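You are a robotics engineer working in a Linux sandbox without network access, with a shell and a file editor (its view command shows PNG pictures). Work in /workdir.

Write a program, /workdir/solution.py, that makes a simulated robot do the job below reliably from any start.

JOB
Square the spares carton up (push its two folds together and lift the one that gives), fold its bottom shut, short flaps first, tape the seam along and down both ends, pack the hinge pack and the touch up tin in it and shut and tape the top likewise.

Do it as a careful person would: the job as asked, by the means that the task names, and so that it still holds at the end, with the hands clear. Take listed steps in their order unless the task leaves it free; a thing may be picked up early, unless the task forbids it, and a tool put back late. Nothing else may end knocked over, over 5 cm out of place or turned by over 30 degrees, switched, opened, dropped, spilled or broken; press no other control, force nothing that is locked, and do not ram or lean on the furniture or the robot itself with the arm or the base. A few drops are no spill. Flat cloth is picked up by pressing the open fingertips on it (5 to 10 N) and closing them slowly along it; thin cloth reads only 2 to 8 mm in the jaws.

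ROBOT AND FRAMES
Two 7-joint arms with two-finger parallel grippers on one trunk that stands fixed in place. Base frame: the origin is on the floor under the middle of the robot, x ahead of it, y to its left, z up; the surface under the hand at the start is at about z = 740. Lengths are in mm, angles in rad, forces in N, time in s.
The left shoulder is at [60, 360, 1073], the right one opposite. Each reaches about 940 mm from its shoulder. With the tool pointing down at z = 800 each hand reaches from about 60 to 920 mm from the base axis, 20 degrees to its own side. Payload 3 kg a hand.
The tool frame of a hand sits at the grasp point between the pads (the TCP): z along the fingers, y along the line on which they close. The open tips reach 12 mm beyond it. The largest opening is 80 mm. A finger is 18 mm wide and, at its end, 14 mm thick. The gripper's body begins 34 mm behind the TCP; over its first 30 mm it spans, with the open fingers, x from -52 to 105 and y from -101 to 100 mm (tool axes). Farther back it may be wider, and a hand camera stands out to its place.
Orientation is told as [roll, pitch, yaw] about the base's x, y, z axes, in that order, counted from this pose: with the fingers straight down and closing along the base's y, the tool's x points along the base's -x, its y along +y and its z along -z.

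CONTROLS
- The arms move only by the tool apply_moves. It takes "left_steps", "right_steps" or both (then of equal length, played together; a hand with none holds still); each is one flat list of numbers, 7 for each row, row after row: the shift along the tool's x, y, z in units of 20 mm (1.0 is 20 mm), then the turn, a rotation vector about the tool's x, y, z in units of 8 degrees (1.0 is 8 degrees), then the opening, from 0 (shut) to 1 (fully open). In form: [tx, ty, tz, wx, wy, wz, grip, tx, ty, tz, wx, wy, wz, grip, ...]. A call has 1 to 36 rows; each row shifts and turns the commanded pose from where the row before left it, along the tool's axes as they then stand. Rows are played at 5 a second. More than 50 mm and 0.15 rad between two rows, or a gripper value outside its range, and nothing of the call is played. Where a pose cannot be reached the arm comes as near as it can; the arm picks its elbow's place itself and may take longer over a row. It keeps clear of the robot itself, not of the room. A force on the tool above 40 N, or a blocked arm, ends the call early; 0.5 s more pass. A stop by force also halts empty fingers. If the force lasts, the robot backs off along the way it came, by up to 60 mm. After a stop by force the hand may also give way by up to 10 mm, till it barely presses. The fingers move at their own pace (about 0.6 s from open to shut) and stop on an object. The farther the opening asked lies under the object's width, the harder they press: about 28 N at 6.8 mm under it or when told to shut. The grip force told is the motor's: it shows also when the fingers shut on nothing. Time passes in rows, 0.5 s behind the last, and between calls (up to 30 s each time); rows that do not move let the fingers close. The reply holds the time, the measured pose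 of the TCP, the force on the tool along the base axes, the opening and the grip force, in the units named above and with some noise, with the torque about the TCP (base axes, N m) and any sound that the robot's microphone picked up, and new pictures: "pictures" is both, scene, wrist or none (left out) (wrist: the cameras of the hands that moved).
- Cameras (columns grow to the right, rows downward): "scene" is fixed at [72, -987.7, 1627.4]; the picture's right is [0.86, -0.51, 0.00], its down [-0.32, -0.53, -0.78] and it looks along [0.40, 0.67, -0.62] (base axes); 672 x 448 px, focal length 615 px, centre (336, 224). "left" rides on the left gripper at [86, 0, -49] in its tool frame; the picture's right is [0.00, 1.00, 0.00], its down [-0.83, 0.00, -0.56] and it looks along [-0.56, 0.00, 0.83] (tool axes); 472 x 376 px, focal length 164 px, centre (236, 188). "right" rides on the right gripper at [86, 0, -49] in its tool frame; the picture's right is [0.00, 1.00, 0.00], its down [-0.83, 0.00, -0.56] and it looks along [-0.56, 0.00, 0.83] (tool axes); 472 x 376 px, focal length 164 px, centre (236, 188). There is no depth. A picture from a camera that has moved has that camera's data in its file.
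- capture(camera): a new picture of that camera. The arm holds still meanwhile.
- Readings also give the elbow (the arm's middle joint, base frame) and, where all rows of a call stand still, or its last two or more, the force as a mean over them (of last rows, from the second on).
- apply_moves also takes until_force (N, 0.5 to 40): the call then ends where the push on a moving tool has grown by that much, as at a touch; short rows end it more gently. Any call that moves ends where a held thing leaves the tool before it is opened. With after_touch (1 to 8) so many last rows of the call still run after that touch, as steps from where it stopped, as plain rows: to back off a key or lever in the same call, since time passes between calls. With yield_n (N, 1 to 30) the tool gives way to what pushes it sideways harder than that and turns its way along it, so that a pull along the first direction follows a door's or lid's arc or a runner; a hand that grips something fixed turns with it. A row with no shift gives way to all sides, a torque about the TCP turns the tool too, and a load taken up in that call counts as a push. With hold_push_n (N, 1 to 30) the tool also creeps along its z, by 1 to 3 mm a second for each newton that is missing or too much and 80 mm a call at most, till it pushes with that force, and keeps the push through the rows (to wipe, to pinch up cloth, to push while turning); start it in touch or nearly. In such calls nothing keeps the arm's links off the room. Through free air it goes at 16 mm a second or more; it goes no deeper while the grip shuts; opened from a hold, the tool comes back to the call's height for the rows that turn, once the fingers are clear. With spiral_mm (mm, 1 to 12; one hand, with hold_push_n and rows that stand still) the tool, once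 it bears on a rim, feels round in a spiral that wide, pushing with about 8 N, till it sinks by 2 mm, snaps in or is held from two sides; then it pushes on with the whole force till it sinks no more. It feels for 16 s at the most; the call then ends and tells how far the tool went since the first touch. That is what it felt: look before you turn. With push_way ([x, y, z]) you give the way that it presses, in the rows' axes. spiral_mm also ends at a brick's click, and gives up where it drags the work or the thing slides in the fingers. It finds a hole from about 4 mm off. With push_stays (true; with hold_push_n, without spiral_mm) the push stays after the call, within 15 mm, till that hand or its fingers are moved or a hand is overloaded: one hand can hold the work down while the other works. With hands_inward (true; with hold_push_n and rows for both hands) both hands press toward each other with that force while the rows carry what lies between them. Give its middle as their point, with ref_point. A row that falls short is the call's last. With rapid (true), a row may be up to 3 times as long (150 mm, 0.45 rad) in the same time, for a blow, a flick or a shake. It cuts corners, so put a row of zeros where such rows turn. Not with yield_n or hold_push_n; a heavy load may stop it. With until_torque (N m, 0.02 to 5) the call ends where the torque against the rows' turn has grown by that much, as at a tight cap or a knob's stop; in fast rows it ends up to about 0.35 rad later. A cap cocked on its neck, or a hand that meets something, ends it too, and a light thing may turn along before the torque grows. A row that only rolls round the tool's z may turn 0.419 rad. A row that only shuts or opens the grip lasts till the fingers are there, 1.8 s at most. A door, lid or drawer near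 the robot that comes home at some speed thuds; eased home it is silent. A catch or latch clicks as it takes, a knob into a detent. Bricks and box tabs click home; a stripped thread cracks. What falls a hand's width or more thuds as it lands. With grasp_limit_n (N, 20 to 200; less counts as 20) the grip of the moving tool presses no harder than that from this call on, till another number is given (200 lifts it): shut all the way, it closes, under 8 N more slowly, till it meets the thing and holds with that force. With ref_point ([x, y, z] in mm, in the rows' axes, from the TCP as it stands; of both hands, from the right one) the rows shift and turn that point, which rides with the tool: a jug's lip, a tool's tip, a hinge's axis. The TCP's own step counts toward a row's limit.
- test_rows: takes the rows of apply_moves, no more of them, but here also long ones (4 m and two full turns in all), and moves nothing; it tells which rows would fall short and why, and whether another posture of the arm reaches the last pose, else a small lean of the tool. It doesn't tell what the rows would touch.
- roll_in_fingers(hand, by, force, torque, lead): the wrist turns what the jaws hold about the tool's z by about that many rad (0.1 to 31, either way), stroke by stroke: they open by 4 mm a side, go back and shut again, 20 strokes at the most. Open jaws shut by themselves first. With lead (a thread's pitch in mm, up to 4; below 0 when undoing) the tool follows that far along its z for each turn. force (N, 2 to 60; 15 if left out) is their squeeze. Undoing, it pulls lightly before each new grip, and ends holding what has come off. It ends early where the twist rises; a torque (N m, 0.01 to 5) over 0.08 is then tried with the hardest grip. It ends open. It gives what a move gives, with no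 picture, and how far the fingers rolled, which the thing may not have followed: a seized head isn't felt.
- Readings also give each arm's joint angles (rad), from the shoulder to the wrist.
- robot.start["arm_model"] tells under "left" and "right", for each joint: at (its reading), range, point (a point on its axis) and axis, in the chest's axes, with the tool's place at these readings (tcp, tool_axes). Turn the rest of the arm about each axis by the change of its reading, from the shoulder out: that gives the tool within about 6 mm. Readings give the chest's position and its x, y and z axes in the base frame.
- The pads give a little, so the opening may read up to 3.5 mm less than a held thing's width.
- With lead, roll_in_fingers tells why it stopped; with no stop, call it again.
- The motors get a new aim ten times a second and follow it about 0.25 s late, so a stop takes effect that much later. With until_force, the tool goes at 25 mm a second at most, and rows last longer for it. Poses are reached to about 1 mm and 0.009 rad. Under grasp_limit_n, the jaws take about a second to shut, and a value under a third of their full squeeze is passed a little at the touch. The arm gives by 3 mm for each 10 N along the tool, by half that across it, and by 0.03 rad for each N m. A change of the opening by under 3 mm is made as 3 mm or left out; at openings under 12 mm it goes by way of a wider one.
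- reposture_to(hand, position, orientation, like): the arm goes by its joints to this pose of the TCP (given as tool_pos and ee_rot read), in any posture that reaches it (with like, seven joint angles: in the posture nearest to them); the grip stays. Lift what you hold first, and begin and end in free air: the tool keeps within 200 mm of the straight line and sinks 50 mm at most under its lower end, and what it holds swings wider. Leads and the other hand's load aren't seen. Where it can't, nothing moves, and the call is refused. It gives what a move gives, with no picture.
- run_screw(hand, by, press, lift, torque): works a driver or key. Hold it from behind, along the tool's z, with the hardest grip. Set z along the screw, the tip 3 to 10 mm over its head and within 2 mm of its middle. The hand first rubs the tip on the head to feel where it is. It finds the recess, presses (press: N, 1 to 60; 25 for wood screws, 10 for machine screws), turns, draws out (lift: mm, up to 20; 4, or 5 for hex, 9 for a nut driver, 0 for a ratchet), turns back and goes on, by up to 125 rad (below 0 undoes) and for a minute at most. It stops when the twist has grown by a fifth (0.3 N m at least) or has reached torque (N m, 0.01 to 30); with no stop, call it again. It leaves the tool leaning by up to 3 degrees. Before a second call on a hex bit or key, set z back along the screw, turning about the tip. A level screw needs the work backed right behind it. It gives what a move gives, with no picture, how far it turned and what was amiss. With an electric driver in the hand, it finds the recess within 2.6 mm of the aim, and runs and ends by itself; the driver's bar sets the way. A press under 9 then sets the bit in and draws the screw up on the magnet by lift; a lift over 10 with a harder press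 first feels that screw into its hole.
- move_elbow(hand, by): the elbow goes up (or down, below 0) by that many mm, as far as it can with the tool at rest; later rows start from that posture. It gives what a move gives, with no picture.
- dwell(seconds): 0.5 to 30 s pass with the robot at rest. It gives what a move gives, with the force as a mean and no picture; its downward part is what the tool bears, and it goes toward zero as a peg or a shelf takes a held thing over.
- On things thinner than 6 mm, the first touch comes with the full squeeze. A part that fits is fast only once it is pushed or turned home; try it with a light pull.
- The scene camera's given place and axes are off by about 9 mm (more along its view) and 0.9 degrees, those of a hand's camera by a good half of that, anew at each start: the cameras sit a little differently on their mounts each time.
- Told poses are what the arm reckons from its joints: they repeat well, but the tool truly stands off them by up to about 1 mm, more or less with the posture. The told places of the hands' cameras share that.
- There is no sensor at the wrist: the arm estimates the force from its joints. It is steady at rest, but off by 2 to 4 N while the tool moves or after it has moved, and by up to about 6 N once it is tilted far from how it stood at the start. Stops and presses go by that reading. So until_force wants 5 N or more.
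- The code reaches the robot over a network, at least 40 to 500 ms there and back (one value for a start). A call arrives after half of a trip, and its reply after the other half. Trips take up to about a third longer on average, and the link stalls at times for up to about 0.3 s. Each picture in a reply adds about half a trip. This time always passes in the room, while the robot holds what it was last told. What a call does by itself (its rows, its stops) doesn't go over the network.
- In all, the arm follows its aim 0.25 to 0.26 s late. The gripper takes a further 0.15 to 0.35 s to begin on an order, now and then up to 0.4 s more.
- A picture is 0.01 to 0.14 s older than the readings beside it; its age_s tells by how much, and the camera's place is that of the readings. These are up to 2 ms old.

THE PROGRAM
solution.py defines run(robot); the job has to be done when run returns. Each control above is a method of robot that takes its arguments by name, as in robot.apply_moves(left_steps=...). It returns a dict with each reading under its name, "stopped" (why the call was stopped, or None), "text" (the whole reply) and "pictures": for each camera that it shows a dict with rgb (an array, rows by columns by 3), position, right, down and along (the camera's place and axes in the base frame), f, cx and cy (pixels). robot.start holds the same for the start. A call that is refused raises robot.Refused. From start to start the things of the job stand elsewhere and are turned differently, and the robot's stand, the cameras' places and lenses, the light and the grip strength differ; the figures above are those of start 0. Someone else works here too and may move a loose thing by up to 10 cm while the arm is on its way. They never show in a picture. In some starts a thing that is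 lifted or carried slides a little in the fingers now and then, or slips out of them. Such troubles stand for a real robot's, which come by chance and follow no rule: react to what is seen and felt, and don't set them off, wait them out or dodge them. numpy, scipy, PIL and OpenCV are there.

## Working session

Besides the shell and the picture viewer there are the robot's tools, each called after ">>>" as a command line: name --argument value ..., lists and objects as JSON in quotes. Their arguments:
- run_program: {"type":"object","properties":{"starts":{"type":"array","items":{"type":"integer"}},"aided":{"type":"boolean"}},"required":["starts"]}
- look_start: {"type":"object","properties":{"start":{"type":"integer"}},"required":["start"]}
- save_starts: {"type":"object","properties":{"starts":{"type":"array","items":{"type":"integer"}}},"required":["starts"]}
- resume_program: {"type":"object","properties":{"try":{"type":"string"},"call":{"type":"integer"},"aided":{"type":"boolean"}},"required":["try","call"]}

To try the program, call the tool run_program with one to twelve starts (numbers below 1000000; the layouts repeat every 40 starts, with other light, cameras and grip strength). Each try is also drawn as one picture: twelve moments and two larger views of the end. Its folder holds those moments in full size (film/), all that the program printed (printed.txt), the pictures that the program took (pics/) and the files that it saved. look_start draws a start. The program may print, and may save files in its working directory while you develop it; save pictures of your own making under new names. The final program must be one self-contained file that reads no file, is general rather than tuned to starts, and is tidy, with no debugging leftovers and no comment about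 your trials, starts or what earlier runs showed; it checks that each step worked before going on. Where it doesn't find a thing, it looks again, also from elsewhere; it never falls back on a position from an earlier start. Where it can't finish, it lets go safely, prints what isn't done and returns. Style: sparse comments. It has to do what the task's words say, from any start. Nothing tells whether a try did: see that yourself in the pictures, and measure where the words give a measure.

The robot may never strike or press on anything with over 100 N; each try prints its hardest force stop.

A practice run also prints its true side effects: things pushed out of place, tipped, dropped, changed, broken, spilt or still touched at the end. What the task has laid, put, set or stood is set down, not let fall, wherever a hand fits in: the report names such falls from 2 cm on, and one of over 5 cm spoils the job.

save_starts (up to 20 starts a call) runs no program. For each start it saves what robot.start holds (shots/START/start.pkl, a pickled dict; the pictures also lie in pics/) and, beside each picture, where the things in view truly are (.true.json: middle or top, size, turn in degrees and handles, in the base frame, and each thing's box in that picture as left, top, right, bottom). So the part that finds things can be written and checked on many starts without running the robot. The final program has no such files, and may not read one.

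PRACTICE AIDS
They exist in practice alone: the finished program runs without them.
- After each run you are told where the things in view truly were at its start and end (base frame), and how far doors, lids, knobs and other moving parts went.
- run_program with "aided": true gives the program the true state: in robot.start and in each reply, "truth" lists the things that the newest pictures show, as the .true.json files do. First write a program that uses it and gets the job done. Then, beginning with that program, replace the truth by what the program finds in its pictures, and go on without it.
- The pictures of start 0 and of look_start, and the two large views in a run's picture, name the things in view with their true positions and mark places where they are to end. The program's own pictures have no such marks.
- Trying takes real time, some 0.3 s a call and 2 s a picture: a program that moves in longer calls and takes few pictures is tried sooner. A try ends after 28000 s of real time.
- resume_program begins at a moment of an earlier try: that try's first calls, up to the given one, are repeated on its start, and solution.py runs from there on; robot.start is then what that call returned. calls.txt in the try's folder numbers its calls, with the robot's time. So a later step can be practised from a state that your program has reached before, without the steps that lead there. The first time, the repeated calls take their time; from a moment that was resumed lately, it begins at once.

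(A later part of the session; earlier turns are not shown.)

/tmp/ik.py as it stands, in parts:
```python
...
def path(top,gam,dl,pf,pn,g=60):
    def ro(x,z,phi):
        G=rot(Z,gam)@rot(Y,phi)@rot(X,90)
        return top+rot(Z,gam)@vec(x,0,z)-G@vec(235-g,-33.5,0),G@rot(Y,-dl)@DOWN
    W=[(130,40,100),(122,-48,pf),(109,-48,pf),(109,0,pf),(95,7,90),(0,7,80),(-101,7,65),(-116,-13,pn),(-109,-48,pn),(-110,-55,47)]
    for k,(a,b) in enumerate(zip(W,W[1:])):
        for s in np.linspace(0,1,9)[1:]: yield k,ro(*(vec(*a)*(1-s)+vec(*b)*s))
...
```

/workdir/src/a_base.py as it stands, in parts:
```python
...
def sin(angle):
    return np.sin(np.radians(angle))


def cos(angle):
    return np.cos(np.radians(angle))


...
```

```bash
cd /workdir; sed -n '/REPLAY DONE/,$p' runs/063_start33/out.txt | cut -c1-260| sed 's/ bbf.*in\[/ in[/' | head -14
```

```text
REPLAY DONE
#273 lay:1115 t667 L[576 30 854] F[-0 3 18] R[328 -20 888] F[-8 -3 -2] w22.1 in[59 -1 0] p-1 d-1 heard: rip
#274 draw_tape:1160 t680 L[576 31 854] F[1 3 17] R[347 -21 918] F[-5 -3 -3] w22.1 btf=90 fbf=90 ftf=90 lw=90 in[58 -1 -0] p-1 d-0 
#275 draw_tape:1160 t682 L[576 31 854] F[0 3 18] R[390 -22 953] F[-4 -4 -3] w22.1 btf=90 fbf=90 ftf=90 lw=90 in[58 -1 -1] p-1 d-0 heard: snap
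#276 draw_tape:1163 t684 L[576 30 854] F[0 3 18] R[356 -20 952] F[-2 -2 -2] w22.1 btf=90 fbf=90 ftf=90 lw=90 in[59 -2 -1] p-2 d-0 
#277 tape:1091 t686 L[576 30 854] F[1 3 17] R[356 -21 1067] F[-1 -4 -3] w22.1 btf=90 fbf=90 ftf=90 lw=90 in[58 -1 -0] p-1 d-1 
#278 tape:1092 t688 L[575 31 917] F[0 1 0] btf=90 fbf=90 ftf=90 lw=90 in[59 -1 0] p-1 d-1 
#279 tape:1093 t690 R[460 -322 1068] F[-1 -2 -2] w22.1 btf=90 fbf=90 ftf=90 lw=90 in[59 -1 -1] p-1 d-0 
#280 put_gun_back:871 t694 R[686 -426 888] F[-2 -3 -4] w22.1 btf=90 fbf=90 ftf=90 lw=90 in[59 -1 -1] p-1 d-0 
#281 put_gun_back:872 t698 R[640 -442 768] F[-3 1 1] w22.1 btf=90 fbf=90 ftf=90 lw=90 in[59 0 -1] p-0 d0 
#282 put_gun_back:873 t699 R[641 -442 768] F[-1 0 2] btf=90 fbf=90 ftf=90 lw=90 
#283 put_gun_back:874 t701 R[641 -442 837] F[-2 -0 2] btf=90 fbf=90 ftf=90 lw=90 
#284 hover:782 t702 R[672 -443 914] F[-1 -0 1] btf=90 fbf=90 ftf=90 lw=90 
   SEE tape gun q0.77 [ 582.3 -440.4   -1.4] {} err [-0.7  0.6 -0.4]
```

```bash
cd /workdir; grep -H " lay:.*snap" runs/05[3-9]*/out.txt runs/06[01]*/out.txt | cut -c1-200 | head; grep -n "lay:\|feel_l\|draw_tape" runs/061_start34/out.txt | sed -n 38,62p | cut -c1-260| sed 's/ bbf.*in\[/ in[/'
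```

```text
runs/053_start10/out.txt:#287 lay:1056 t725 L[555 -36 855] F[-0 0 16] R[797 -35 966] F[3 -3 -3] w23.8 bbf=90 btf=90 fbf=90 ftf=90 lbf=90 ltf=90 lw=90 rbf=90 rtf=90 in[56 6 -2] p6 d0 heard: rip, snap, 
runs/053_start10/out.txt:#288 lay:1056 t726 L[555 -36 855] F[-0 0 16] w49.7 R[799 -35 981] F[3 -4 -4] w24.8 bbf=90 btf=90 fbf=90 ftf=90 lbf=90 ltf=90 lw=90 rbf=90 rtf=90 in[54 8 -2] p8 d1 in[17 -5 82]
runs/058_start40/out.txt:#308 lay:1104 t819 L[521 -22 854] F[-4 2 17] w49.6 R[761 -25 963] F[5 -1 -5] w23.8 bbf=90 btf=90 fbf=90 ftf=90 lbf=90 ltf=90 lw=90 rtf=90 in[60 8 -0] p6 d1 in[15 -9 82] t0 hea
runs/059_start14/out.txt:#245 lay:1104 t636 L[522 -22 855] F[0 2 16] w50.2 R[764 -22 960] F[1 -1 -0] w22.4 bbf=90 btf=90 fbf=90 ftf=90 lbf=90 ltf=90 lw=90 rbf=90 rtf=90 in[57 2 -1] p2 d-1 in[18 1 80] 
runs/059_start14/out.txt:#246 lay:1104 t637 L[522 -22 855] F[0 2 16] w50.2 R[764 -22 976] F[0 -2 -1] w23.2 bbf=90 btf=90 fbf=90 ftf=90 lbf=90 ltf=90 lw=90 rbf=90 rtf=90 in[57 4 -2] p4 d-0 in[18 1 80] 
runs/059_start14/out.txt:#277 lay:1104 t692 L[575 32 855] F[0 1 16] R[324 -18 885] F[-6 -1 -1] w22.0 bbf=90 btf=90 fbf=90 ftf=90 lbf=90 ltf=90 lw=90 rbf=90 rtf=90 in[55 -1 -1] p-2 d-0 heard: rip, snap
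runs/060_start20/out.txt:#262 lay:1114 t735 L[521 -23 854] F[2 0 17] w48.9 R[764 -23 962] F[6 -1 -1] w22.5 bbf=90 btf=90 fbf=90 ftf=90 lbf=90 ltf=90 lw=90 rbf=90 rtf=90 in[58 2 -1] p2 d-0 in[17 3 81] 
runs/060_start20/out.txt:#263 lay:1114 t737 L[521 -23 854] F[2 0 17] w48.9 R[763 -24 978] F[5 -2 -1] w23.4 bbf=90 btf=90 fbf=90 ftf=90 lbf=90 ltf=90 lw=90 rbf=90 rtf=90 in[57 4 -1] p5 d0 in[17 3 81] t
runs/060_start22/out.txt:#309 lay:1114 t761 L[572 28 854] F[-0 -0 17] R[326 -27 890] F[-4 -6 -4] w22.1 bbf=90 btf=90 fbf=90 ftf=90 lbf=90 ltf=90 lw=90 rtf=90 in[57 -1 -1] p-1 d0 heard: rip, snap, rip,
runs/061_start30/out.txt:#283 lay:1114 t664 L[574 30 854] F[-3 3 16] R[325 -23 888] F[-11 -2 -4] w22.1 bbf=90 btf=90 fbf=90 ftf=90 lbf=90 ltf=90 lw=90 rbf=90 rtf=90 in[56 -1 -1] p-1 d-0 heard: rip, sn
289:#245 draw_tape:1139 t593 L[520 -24 934] F[1 -2 2] in[60 -0 -1] p-0 d-0 
290:#246 draw_tape:1140 t596 L[520 -25 859] F[1 -2 17] in[59 -0 -1] p-0 d-0 
291:#247 draw_tape:1141 t598 L[520 -24 855] F[1 0 18] w50.0 in[17 -3 82] t0 
292:#248 draw_tape:1143 t604 L[520 -24 855] F[0 1 18] w49.6 R[787 -26 965] F[-4 3 -4] w21.8 in[17 -3 81] t0 
293:#249 lay:1114 t605 L[520 -24 855] F[1 1 17] w49.6 R[767 -27 965] F[1 4 -5] w22.2 in[17 -3 81] t0 heard: rip
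294:#250 lay:1114 t607 L[520 -24 855] F[1 0 17] w49.6 R[767 -27 981] F[0 3 -4] w22.9 in[17 -3 81] t0 
295:#251 lay:1114 t609 L[520 -24 854] F[1 0 18] w49.6 R[765 -27 982] F[0 2 -3] w23.7 in[17 -3 81] t0 
296:#252 lay:1114 t610 L[520 -24 854] F[1 0 18] w49.6 R[762 -27 982] F[2 2 -2] w24.4 in[17 -3 81] t0 
297:#253 lay:1114 t612 L[520 -24 854] F[1 1 18] w49.6 R[760 -26 981] F[1 2 -4] w25.5 in[17 -3 81] t0 
298:#254 lay:1114 t614 L[520 -24 854] F[1 0 18] w49.6 R[758 -27 981] F[2 3 -5] w27.0 in[17 -3 81] t0 
299:#255 lay:1114 t616 L[520 -24 854] F[1 0 18] w49.6 R[766 -26 999] F[-2 3 -4] w27.0 in[17 -3 81] t0 
300:#256 lay:1114 t618 L[520 -24 854] F[1 0 18] w49.6 R[764 -26 999] F[0 2 -5] w27.0 in[17 -3 81] t0 heard: rip
301:#257 draw_tape:1146 t619 L[520 -24 854] F[1 0 18] w49.6 R[774 -26 999] F[-4 2 -6] w21.8 in[17 -3 81] t0 
302:#258 draw_tape:1147 t622 L[520 -24 854] F[2 0 17] w49.6 R[706 -26 1044] F[-4 3 -4] w21.8 in[17 -3 81] t0 
303:#259 feel_length:1128 t623 L[520 -24 854] F[1 0 18] w49.6 R[706 -26 1039] F[-4 3 -3] w21.8 in[17 -3 81] t0 
304:#260 feel_length:1128 t624 L[520 -24 854] F[1 0 18] w49.6 R[706 -25 1035] F[-4 3 -1] w21.8 in[17 -3 81] t0 
305:#261 feel_length:1128 t625 L[520 -24 854] F[2 0 17] w49.6 R[706 -25 1035] F[-3 3 8] w21.8 in[17 -3 81] t0 heard: rip
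306:#262 lay:1114 t626 L[520 -24 854] F[1 0 17] w49.6 R[705 -25 1035] F[-4 3 1] w21.8 in[17 -3 81] t0 
307:#263 lay:1114 t627 L[520 -24 854] F[2 0 17] w49.6 R[692 -25 1035] F[-3 2 1] w21.8 in[17 -3 81] t0 heard: rip
308:#264 lay:1114 t628 L[520 -24 854] F[2 0 17] w49.6 R[675 -24 1035] F[-3 2 3] w21.8 in[17 -3 81] t0 heard: rip
309:#265 lay:1114 t630 L[520 -24 854] F[2 0 17] w49.6 R[658 -24 1035] F[-2 2 2] w21.8 in[17 -3 81] t0 heard: rip
310:#266 lay:1114 t631 L[520 -24 854] F[2 0 17] w49.6 R[642 -24 1035] F[-2 4 2] w21.8 in[17 -3 81] t0 heard: rip
311:#267 draw_tape:1150 t632 L[520 -24 854] F[1 0 17] w49.6 R[642 -24 1040] F[-4 4 -6] w21.8 in[17 -3 81] t0 
312:#268 draw_tape:1151 t634 L[520 -24 914] F[1 -1 3] R[642 -24 1040] F[-4 4 -6] w21.8 in[54 0 -2] p-0 d1 
313:#269 draw_tape:1152 t639 L[573 30 895] F[-2 0 4] R[641 -24 1040] F[-4 3 -5] w21.8 in[53 -0 -2] p-0 d1 
```

```bash
cd /workdir && cat dev/log.py; python3 - <<'E'
import pickle,sys
def load(d):
    L=[]
    with open(d+'/log.pkl','rb') as f:
        while True:
            try: L.append(pickle.load(f))
            except EOFError: return L
L=load('runs/061_start34')
for n in (249,250,256,271,280):
    r=L[n][1]; print(n,[ (t['name']) for t in r['truth']]); 
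print(L[249][1]['text'])
for n in range(230,285):
    for t in L[n][1]['truth']:
        if 'gun' in t['name']: print(n,t); break
E
```

```text
import pickle,glob,sys
def dirs(n): return sorted(glob.glob(f'/workdir/runs/{int(n):03d}_*'))
def load(d):
    if not isinstance(d,str): d=dirs(d)[0]
    L=[]
    with open(d+'/log.pkl','rb') as f:
        while True:
            try: L.append(pickle.load(f))
            except EOFError: break
    return L
249 ['spares carton', 'hinge pack', 'spares carton inside', 'touch up tin', 'spares carton left top flap', 'blue tape gun', 'spares carton left wall', 'spares carton front top flap', 'spares carton back top flap', 'spares carton left bottom flap', 'spares carton back wall', 'spares carton front bottom flap', 'spares carton back bottom flap', 'spares carton right top flap', 'spares carton right bottom flap', 'spares carton right wall']
250 ['spares carton', 'hinge pack', 'spares carton inside', 'touch up tin', 'spares carton left top flap', 'blue tape gun', 'spares carton left wall', 'spares carton front top flap', 'spares carton back top flap', 'spares carton left bottom flap', 'spares carton back wall', 'spares carton front bottom flap', 'spares carton back bottom flap', 'spares carton right top flap', 'spares carton right bottom flap', 'spares carton right wall']
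256 ['spares carton', 'hinge pack', 'spares carton inside', 'touch up tin', 'spares carton left top flap', 'blue tape gun', 'spares carton left wall', 'spares carton front top flap', 'spares carton back top flap', 'spares carton left bottom flap', 'spares carton back wall', 'spares carton front bottom flap', 'spares carton back bottom flap', 'spares carton right top flap', 'spares carton right bottom flap', 'spares carton right wall']
271 ['spares carton', 'hinge pack', 'spares carton inside', 'touch up tin', 'spares carton front top flap', 'blue tape gun', 'spares carton left top flap', 'spares carton back top flap', 'spares carton right top flap', 'spares carton front bottom flap', 'spares carton left wall', 'spares carton left bottom flap', 'spares carton back wall', 'spares carton back bottom flap', 'spares carton right wall', 'spares carton right bottom flap']
280 ['spares carton', 'hinge pack', 'spares carton inside', 'touch up tin', 'spares carton front top flap', 'blue tape gun', 'spares carton left top flap', 'spares carton back top flap', 'spares carton right top flap', 'spares carton front bottom flap', 'spares carton left wall', 'spares carton left bottom flap', 'spares carton back wall', 'spares carton back bottom flap', 'spares carton right wall', 'spares carton right bottom flap']
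clock: 605.2
left_tool_pos: [520.0, -24.5, 854.6]
left_ee_rot: [-0.002, -0.534, -0.011]
left_wrist_force: [1.2, 0.6, 17.4]
left_ft_torque: [0.14, 0.18, -0.05]
left_gripper_width: 49.6
left_grasp_force: 4.8
left_joint angles: [0.948, 0.438, -0.286, 2.183, -1.079, 0.243, 1.723]
left_elbow: [199.1, 206.1, 1325.9]
right_tool_pos: [767.0, -27.0, 965.1]
right_ee_rot: [-1.595, 1.423, 3.101]
right_wrist_force: [1.0, 3.6, -5.1]
right_ft_torque: [0.14, -0.17, -0.28]
right_gripper_width: 22.2
right_grasp_force: 23.1
right_joint angles: [-0.103, 0.967, 0.452, 1.349, 1.407, 1.199, 1.019]
right_elbow: [364.1, -355.1, 1191.0]
right joints allow a turn about the tool's z of: [1.047, -4.712]
chest position: [0.0, 0.1, 1073.0]
chest axes: [[1.0, 0.0, 0.0], [0.0, 1.0, -0.0001], [0.0, 0.0001, 1.0]]
heard: rip
238 {'name': 'blue tape gun', 'centre': [711.0, -544.0, 769.0], 'size': [307.0, 125.0, 58.0], 'yaw': 7.0, 'tilt': 0, 'foot_top_z': [740.0, 798.0], 'handles': [[620.0, -572.0, 769.0]]}
239 {'name': 'blue tape gun', 'centre': [711.0, -544.0, 769.0], 'size': [307.0, 125.0, 58.0], 'yaw': 7.0, 'tilt': 0, 'foot_top_z': [740.0, 798.0], 'handles': [[620.0, -572.0, 769.0]]}
240 {'name': 'blue tape gun', 'centre': [711.0, -544.0, 769.0], 'size': [307.0, 125.0, 58.0], 'yaw': 7.0, 'tilt': 0, 'foot_top_z': [740.0, 798.0], 'handles': [[620.0, -572.0, 769.0]]}
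241 {'name': 'blue tape gun', 'centre': [711.0, -544.0, 769.0], 'size': [307.0, 125.0, 58.0], 'yaw': 7.0, 'tilt': 0, 'foot_top_z': [740.0, 798.0], 'handles': [[620.0, -572.0, 769.0]]}
242 {'name': 'blue tape gun', 'centre': [765.0, -535.0, 864.0], 'size': [307.0, 125.0, 58.0], 'yaw': -25.0, 'tilt': 63, 'foot_top_z': [737.0, 991.0], 'handles': [[679.0, -504.0, 890.0]]}
243 {'name': 'blue tape gun', 'centre': [633.0, -535.0, 893.0], 'size': [307.0, 125.0, 58.0], 'yaw': -25.0, 'tilt': 63, 'foot_top_z': [766.0, 1020.0], 'handles': [[547.0, -504.0, 919.0]]}
244 {'name': 'blue tape gun', 'centre': [633.0, -534.0, 893.0], 'size': [307.0, 125.0, 58.0], 'yaw': -25.0, 'tilt': 63, 'foot_top_z': [766.0, 1020.0], 'handles': [[547.0, -503.0, 919.0]]}
245 {'name': 'blue tape gun', 'centre': [633.0, -534.0, 893.0], 'size': [307.0, 125.0, 58.0], 'yaw': -25.0, 'tilt': 63, 'foot_top_z': [766.0, 1020.0], 'handles': [[547.0, -503.0, 919.0]]}
246 {'name': 'blue tape gun', 'centre': [633.0, -534.0, 893.0], 'size': [307.0, 125.0, 58.0], 'yaw': -25.0, 'tilt': 63, 'foot_top_z': [767.0, 1020.0], 'handles': [[547.0, -503.0, 919.0]]}
247 {'name': 'blue tape gun', 'centre': [633.0, -534.0, 893.0], 'size': [307.0, 125.0, 58.0], 'yaw': -25.0, 'tilt': 63, 'foot_top_z': [767.0, 1020.0], 'handles': [[547.0, -503.0, 919.0]]}
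248 {'name': 'blue tape gun', 'centre': [799.0, -28.0, 928.0], 'size': [307.0, 125.0, 58.0], 'yaw': 179.0, 'tilt': 90, 'foot_top_z': [767.0, 1090.0], 'handles': [[797.0, -28.0, 1023.0]]}
249 {'name': 'blue tape gun', 'centre': [780.0, -28.0, 929.0], 'size': [307.0, 125.0, 58.0], 'yaw': 178.0, 'tilt': 90, 'foot_top_z': [768.0, 1089.0], 'handles': [[775.0, -29.0, 1024.0]]}
250 {'name': 'blue tape gun', 'centre': [779.0, -29.0, 944.0], 'size': [307.0, 125.0, 58.0], 'yaw': 178.0, 'tilt': 90, 'foot_top_z': [783.0, 1104.0], 'handles': [[775.0, -29.0, 1039.0]]}
251 {'name': 'blue tape gun', 'centre': [778.0, -28.0, 944.0], 'size': [307.0, 125.0, 58.0], 'yaw': 174.0, 'tilt': 91, 'foot_top_z': [784.0, 1105.0], 'handles': [[772.0, -29.0, 1039.0]]}
252 {'name': 'blue tape gun', 'centre': [776.0, -28.0, 944.0], 'size': [307.0, 125.0, 58.0], 'yaw': 173.0, 'tilt': 91, 'foot_top_z': [784.0, 1104.0], 'handles': [[768.0, -29.0, 1039.0]]}
253 {'name': 'blue tape gun', 'centre': [774.0, -28.0, 943.0], 'size': [307.0, 125.0, 58.0], 'yaw': 171.0, 'tilt': 91, 'foot_top_z': [784.0, 1102.0], 'handles': [[766.0, -29.0, 1038.0]]}
254 {'name': 'blue tape gun', 'centre': [773.0, -28.0, 942.0], 'size': [307.0, 125.0, 58.0], 'yaw': 167.0, 'tilt': 91, 'foot_top_z': [783.0, 1101.0], 'handles': [[763.0, -30.0, 1037.0]]}
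255 {'name': 'blue tape gun', 'centre': [778.0, -27.0, 960.0], 'size': [307.0, 125.0, 58.0], 'yaw': 171.0, 'tilt': 91, 'foot_top_z': [799.0, 1120.0], 'handles': [[773.0, -29.0, 1055.0]]}
256 {'name': 'blue tape gun', 'centre': [777.0, -27.0, 960.0], 'size': [307.0, 125.0, 58.0], 'yaw': 170.0, 'tilt': 91, 'foot_top_z': [800.0, 1120.0], 'handles': [[770.0, -29.0, 1055.0]]}
257 {'name': 'blue tape gun', 'centre': [784.0, -27.0, 956.0], 'size': [307.0, 125.0, 58.0], 'yaw': 174.0, 'tilt': 91, 'foot_top_z': [794.0, 1119.0], 'handles': [[783.0, -28.0, 1051.0]]}
258 {'name': 'blue tape gun', 'centre': [726.0, -27.0, 1005.0], 'size': [307.0, 125.0, 58.0], 'yaw': 12.0, 'tilt': 91, 'foot_top_z': [847.0, 1164.0], 'handles': [[702.0, -28.0, 1097.0]]}
259 {'name': 'blue tape gun', 'centre': [726.0, -27.0, 1000.0], 'size': [307.0, 125.0, 58.0], 'yaw': 12.0, 'tilt': 91, 'foot_top_z': [842.0, 1158.0], 'handles': [[702.0, -28.0, 1092.0]]}
260 {'name': 'blue tape gun', 'centre': [726.0, -26.0, 996.0], 'size': [307.0, 125.0, 58.0], 'yaw': 12.0, 'tilt': 91, 'foot_top_z': [838.0, 1155.0], 'handles': [[702.0, -28.0, 1088.0]]}
261 {'name': 'blue tape gun', 'centre': [726.0, -26.0, 996.0], 'size': [307.0, 125.0, 58.0], 'yaw': 11.0, 'tilt': 91, 'foot_top_z': [838.0, 1154.0], 'handles': [[702.0, -27.0, 1088.0]]}
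262 {'name': 'blue tape gun', 'centre': [725.0, -27.0, 996.0], 'size': [307.0, 125.0, 58.0], 'yaw': 12.0, 'tilt': 91, 'foot_top_z': [838.0, 1154.0], 'handles': [[701.0, -28.0, 1088.0]]}
263 {'name': 'blue tape gun', 'centre': [712.0, -26.0, 996.0], 'size': [307.0, 125.0, 58.0], 'yaw': 11.0, 'tilt': 91, 'foot_top_z': [838.0, 1154.0], 'handles': [[688.0, -27.0, 1088.0]]}
264 {'name': 'blue tape gun', 'centre': [695.0, -26.0, 996.0], 'size': [307.0, 125.0, 58.0], 'yaw': 10.0, 'tilt': 91, 'foot_top_z': [838.0, 1154.0], 'handles': [[671.0, -26.0, 1088.0]]}
265 {'name': 'blue tape gun', 'centre': [679.0, -26.0, 996.0], 'size': [307.0, 125.0, 58.0], 'yaw': 10.0, 'tilt': 91, 'foot_top_z': [838.0, 1155.0], 'handles': [[654.0, -26.0, 1088.0]]}
266 {'name': 'blue tape gun', 'centre': [662.0, -26.0, 996.0], 'size': [307.0, 125.0, 58.0], 'yaw': 10.0, 'tilt': 91, 'foot_top_z': [838.0, 1155.0], 'handles': [[638.0, -27.0, 1088.0]]}
267 {'name': 'blue tape gun', 'centre': [662.0, -25.0, 1000.0], 'size': [307.0, 125.0, 58.0], 'yaw': 12.0, 'tilt': 91, 'foot_top_z': [842.0, 1158.0], 'handles': [[638.0, -26.0, 1092.0]]}
268 {'name': 'blue tape gun', 'centre': [662.0, -25.0, 1001.0], 'size': [307.0, 125.0, 58.0], 'yaw': 12.0, 'tilt': 91, 'foot_top_z': [843.0, 1159.0], 'handles': [[638.0, -26.0, 1093.0]]}
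269 {'name': 'blue tape gun', 'centre': [662.0, -25.0, 1001.0], 'size': [307.0, 125.0, 58.0], 'yaw': 12.0, 'tilt': 91, 'foot_top_z': [843.0, 1159.0], 'handles': [[638.0, -26.0, 1093.0]]}
270 {'name': 'blue tape gun', 'centre': [662.0, -25.0, 1001.0], 'size': [307.0, 125.0, 58.0], 'yaw': 12.0, 'tilt': 91, 'foot_top_z': [843.0, 1159.0], 'handles': [[638.0, -27.0, 1093.0]]}
271 {'name': 'blue tape gun', 'centre': [661.0, -25.0, 996.0], 'size': [307.0, 125.0, 58.0], 'yaw': 12.0, 'tilt': 91, 'foot_top_z': [838.0, 1155.0], 'handles': [[637.0, -26.0, 1088.0]]}
272 {'name': 'blue tape gun', 'centre': [639.0, -24.0, 998.0], 'size': [307.0, 125.0, 58.0], 'yaw': 9.0, 'tilt': 91, 'foot_top_z': [838.0, 1158.0], 'handles': [[612.0, -25.0, 1089.0]]}
273 {'name': 'blue tape gun', 'centre': [624.0, -24.0, 998.0], 'size': [307.0, 125.0, 58.0], 'yaw': 7.0, 'tilt': 91, 'foot_top_z': [838.0, 1157.0], 'handles': [[597.0, -25.0, 1089.0]]}
274 {'name': 'blue tape gun', 'centre': [607.0, -24.0, 998.0], 'size': [307.0, 125.0, 58.0], 'yaw': 8.0, 'tilt': 91, 'foot_top_z': [838.0, 1157.0], 'handles': [[580.0, -25.0, 1089.0]]}
275 {'name': 'blue tape gun', 'centre': [590.0, -24.0, 998.0], 'size': [307.0, 125.0, 58.0], 'yaw': 8.0, 'tilt': 91, 'foot_top_z': [838.0, 1158.0], 'handles': [[563.0, -25.0, 1089.0]]}
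276 {'name': 'blue tape gun', 'centre': [575.0, -24.0, 998.0], 'size': [307.0, 125.0, 58.0], 'yaw': 8.0, 'tilt': 91, 'foot_top_z': [838.0, 1158.0], 'handles': [[547.0, -25.0, 1089.0]]}
277 {'name': 'blue tape gun', 'centre': [557.0, -24.0, 998.0], 'size': [307.0, 125.0, 58.0], 'yaw': 8.0, 'tilt': 91, 'foot_top_z': [838.0, 1158.0], 'handles': [[530.0, -25.0, 1089.0]]}
278 {'name': 'blue tape gun', 'centre': [542.0, -23.0, 998.0], 'size': [307.0, 125.0, 58.0], 'yaw': 8.0, 'tilt': 91, 'foot_top_z': [838.0, 1158.0], 'handles': [[515.0, -24.0, 1089.0]]}
279 {'name': 'blue tape gun', 'centre': [360.0, -19.0, 931.0], 'size': [307.0, 125.0, 58.0], 'yaw': 0.0, 'tilt': 90, 'foot_top_z': [820.0, 1042.0], 'handles': [[266.0, -19.0, 947.0]]}
280 {'name': 'blue tape gun', 'centre': [367.0, -19.0, 929.0], 'size': [307.0, 125.0, 58.0], 'yaw': 0.0, 'tilt': 90, 'foot_top_z': [813.0, 1045.0], 'handles': [[274.0, -20.0, 948.0]]}
281 {'name': 'blue tape gun', 'centre': [366.0, -19.0, 909.0], 'size': [307.0, 125.0, 58.0], 'yaw': 0.0, 'tilt': 91, 'foot_top_z': [794.0, 1025.0], 'handles': [[273.0, -19.0, 928.0]]}
282 {'name': 'blue tape gun', 'centre': [366.0, -19.0, 893.0], 'size': [307.0, 125.0, 58.0], 'yaw': 0.0, 'tilt': 90, 'foot_top_z': [778.0, 1008.0], 'handles': [[273.0, -20.0, 911.0]]}
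283 {'name': 'blue tape gun', 'centre': [384.0, -19.0, 899.0], 'size': [307.0, 125.0, 58.0], 'yaw': 0.0, 'tilt': 91, 'foot_top_z': [767.0, 1032.0], 'handles': [[294.0, -20.0, 932.0]]}
284 {'name': 'blue tape gun', 'centre': [390.0, -20.0, 919.0], 'size': [307.0, 125.0, 58.0], 'yaw': 1.0, 'tilt': 91, 'foot_top_z': [758.0, 1079.0], 'handles': [[319.0, -21.0, 982.0]]}
```

```bash
cd /workdir && cat > dev/ends.py <<'E'
import pickle,sys,glob,re,numpy as np
from scipy.spatial.transform import Rotation as R
sys.path.insert(0,'dev'); from log import load
for a in sys.argv[1:]:
  for d in sorted(glob.glob('/workdir/runs/'+a+'*')):
    L=load(d); out=[]; last=None
    for l in open(d+'/out.txt'):
        if not re.match(r'#\d+ lay',l): continue
        n=int(l.split()[0][1:]); r=L[n][1]; T={t['name']:t for t in r['truth']}
        g=T.get('blue tape gun')
        if not g: continue
        top=max(t['foot_top_z'][1] for k,t in T.items() if k.endswith('back wall') or k=='spares carton')
        top=839.75 if top<870 else 909.5
        h=np.array(g['handles'][0]); c=np.array(g['centre'])-h
        ang=np.arctan2(-c[2],c[0])+np.radians(10.6)
        z=h[2]-235*np.sin(ang)-33.5*np.cos(ang)-top
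        kind=('far' if np.degrees(ang)>93 else 'near' if np.degrees(ang)<50 else 'top')+('T' if top<870 else 'B')
        if z>8: continue
        s=''.join(w[0] for w in re.findall(r'rip|snap',r['text']))
        if kind!=last: out.append('\n   '+kind); last=kind
        out.append(f'{z:.0f}{s}')
    print(d.split('/')[-1],' '.join(out).replace('\n   ','| '))
E
python3 dev/ends.py 059 060 061
```

```text
Traceback (most recent call last):
  File "/workdir/dev/ends.py", line 12, in <module>
    top=max(t['foot_top_z'][1] for k,t in T.items() if k.endswith('back wall') or k=='spares carton')
  File "/workdir/dev/ends.py", line 12, in <genexpr>
    top=max(t['foot_top_z'][1] for k,t in T.items() if k.endswith('back wall') or k=='spares carton')
            ~^^^^^^^^^^^^^^
KeyError: 'foot_top_z'
```

```bash
cd /workdir && sed -i "s/top=max(t\['foot_top_z'\]\[1\]/top=50+max(t['centre'][2]/" dev/ends.py && python3 dev/ends.py 059 060 061
```

```text
059_start1 | farB -46rrr -31rrr -12rrr | nearB -9rrr -29rrr -46rrr -217rr -217rr -217rr -217rr -217rr | farT -42rrr -28rrr -9rrr | nearT -6rrr -26rrr -45rrr
059_start11 | farB -46rrr -31rrr -11rrr | nearB -9rrr -27rr -30rrr -44rr -46rrr | farT -45rrr -28rrr -10rrr | nearT -8rrr -26rrr -45rrr
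059_start12 | farB -45rrr -29rrr -11rr -11rrr | nearB -12rrr -32rrr -48rrr -217rr -217rr -217rr -217rr -217rr -217rr -217rr | farT -46rrr -30rrr -12rrr | nearT -9rrr -28rrr -45rrr
059_start13 | farB -48rrr -34rrr -15rrr | nearB -11rrr -33rrr -50rrr -217rr -217rr -217rr -217rr -217rr -217rr -217rr | farT -46rrr -32rrr -13rrr | nearT -9rrr -29rrr -47rrr
059_start14 | farB -48rrr -33rr -34rrr -15rrr | nearB -13rrr -30rrr -47rrr | farT -53rrrsr -38rrsr -20rrr | nearT -13rr -14rrr -33rr -33rrr -50rr -53rrrsr
059_start19 | farB -52rrr -37rrr -16rrr | nearB -10rr -13rrr -29rr -33rrr -48rr -48rrr
059_start3 | farB -46rrr -31rrr -11rrr | nearB -13rrr -33rrr -50rrr -217rr -217rr -217rr -217rr -217rr -217rr -217rr | farT -46rrr -31rrr -11rrr | nearT -10rrr -28rrr -46rrr
059_start5 | farB -44rrr -29rrr -10rrr | nearB -8rrr -28rrr -47rrr | farT -45rrr -30rrr -11rrr | nearT -10rrr -29rrr -47rrr
059_start6 | farB -44rrr -28rrr -10rrr | nearB -7rrr -29rrr -43rr -48rrr -217rr -217rr -217rr -217rr -217rr -217rr -217rr | farT -43rrr -28rrr -9rrr | nearT -10rrr -30rrr -46rrr
059_start7 | farB -46rrr -30rrr -12rrr | nearB -11rrr -32rrr -49rrr | farT -44rrr -29rrr -10rrr | nearT -7rrr -30rrr -47rrr
059_start8 | farB -48rrr -32rr -33rrr -12rrr | nearB -12rrr -32rrr -48rrr -217rr -217rr -217rr -217rr -217rr -217rr -217rr | farT -45rrr -30rr -33rrr -13rrr | nearT -12rrr -33rrr -50rrr
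059_start9 | farB -47rrr -32rrr -13rrr | nearB -10rrr -29rrr -46rrr -217rr -217rr -217rr -217rr -217rr -217rr -217rr | farT -44rrr -29rrr -10rrr | nearT -9rrr -28rrr -45rrr
060_start19 | farB -50rrr -35rrr -16rrr | nearB -10rr -9rrr -29rr -31rrr -47rr -50rrr | farT -48rrr -33rrr -15rrr | nearT -10rrr -30rrr -47rrr
060_start20 | farB -46rrr -30rrr -12rrr | nearB -10rrr -30rrr -47rrr | farT -50rrrsr -35rrsr -16rrr | nearT -10rrr -30rr -32rrr -46rrr
060_start22 | farB -50rrr -34rrr -16rrr | nearB -8rr -11rrr -31rr -31rr -33rrr -48rr -48rr -51rrr -217rr -217rr -217rr -217rr -217rr -217rr -217rr | farT -46rrr -30rrr -11rrr | nearT -7rrr -27rr -28rrr -45rr -47rrrsrsr
061_start24 | farB -48rrr -33rrr -13rrr | nearB -13rrr -33rrr -50rrr | farT -46rrr -32rrr -13rrr | nearT -10rrr -28rr -32rrr -47rrr
061_start25 | farB -48rrr -32rrr -13rrr | nearB -12rrr -31rrr -48rrr | farT -45rrr -30rrr -9rrr | nearT -9rrr -28rrr -45rrr
061_start26 | farB -46rrr -32rrr -12rrr | nearB -13rrr -33rrr -47rrr -217rr -217rr -217rr -217rr -217rr -217rr -217rr | farT -46rrr -32rrr -12rrr | nearT -12rrr -32rrr -49rrr
061_start27 | farB -47rrr -32rrr -12rrr | nearB -11rrr -31rrr -46rrr -217rr -217rr -217rr -217rr -217rr -217rr -217rr | farT -45rrr -30rrr -11rrr | nearT -10rrr -29rrr -47rrr
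061_start28 | farB -44rrr -29rrr -11rrr | nearB -9rrr -30rrr -46rrr -217rr -217rr -217rr -217rr -217rr -217rr -217rr | farT -44rrr -29rrr -9rrr | nearT -9rrr -30rrr -46rrr
061_start29 | farB -47rrr -30rrr -12rrr | nearB -9rrr -29rrr -47rrr -217rr -217rr -217rr -217rr -217rr -217rr -217rr | farT -47rrr -31rrr -12rrr | nearT -8rrr -28rrr -45rrr
061_start30 | farB -46rrr -31rrr -12rrr | nearB -10rrr -29rrr -48rrr | farT -49rrr -33rrr -16rrr | nearT -8rr -11rrr -30rr -30rrr -48rr -49rrrsrsr
061_start31 | farB -45rrr -29rrr -11rrr | nearB -8rrr -28rrr -45rrr | farT -44rrr -28rrr -10rrr | nearT -7rrr -27rrr -44rrr
061_start32 | farB -51rrr -36rrr -17rrr | nearB -9rrr -31rr -31rrr -46rr -48rr -52rrr -217rr -217rr -217rr -217rr -217rr -217rr -217rr | farT -45rrr -30rrr -11rrr | nearT -8rrr -29rrr -46rrr
061_start33 | farB -45rrr -29rrr -9rrr | nearB -11rrr -31rrr -48rrr -217rr -217rr -217rr -217rr | farT -45rrr -30rrr -11rrr | nearT -11rrr -32rrr -49rrr
061_start34 | farB -50rrr -35rrr -15rrr | nearB -12rrr -30rrr -47rrr | farT -44rrr -29rr -30rr -31rr -32rr -34rr -13rr -15rrr | nearT -11rrr -31rrr -46rrr
061_start37 | farB -46rrr -30rr -31rrr -12rrr | nearB -9rrr -31rrr -48rrr -217rr -217rr -217rr -217rr -217rr -217rr -217rr | farT -45rrr -28rrr -10rrr | nearT -10rrr -28rrr -47rrr
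```

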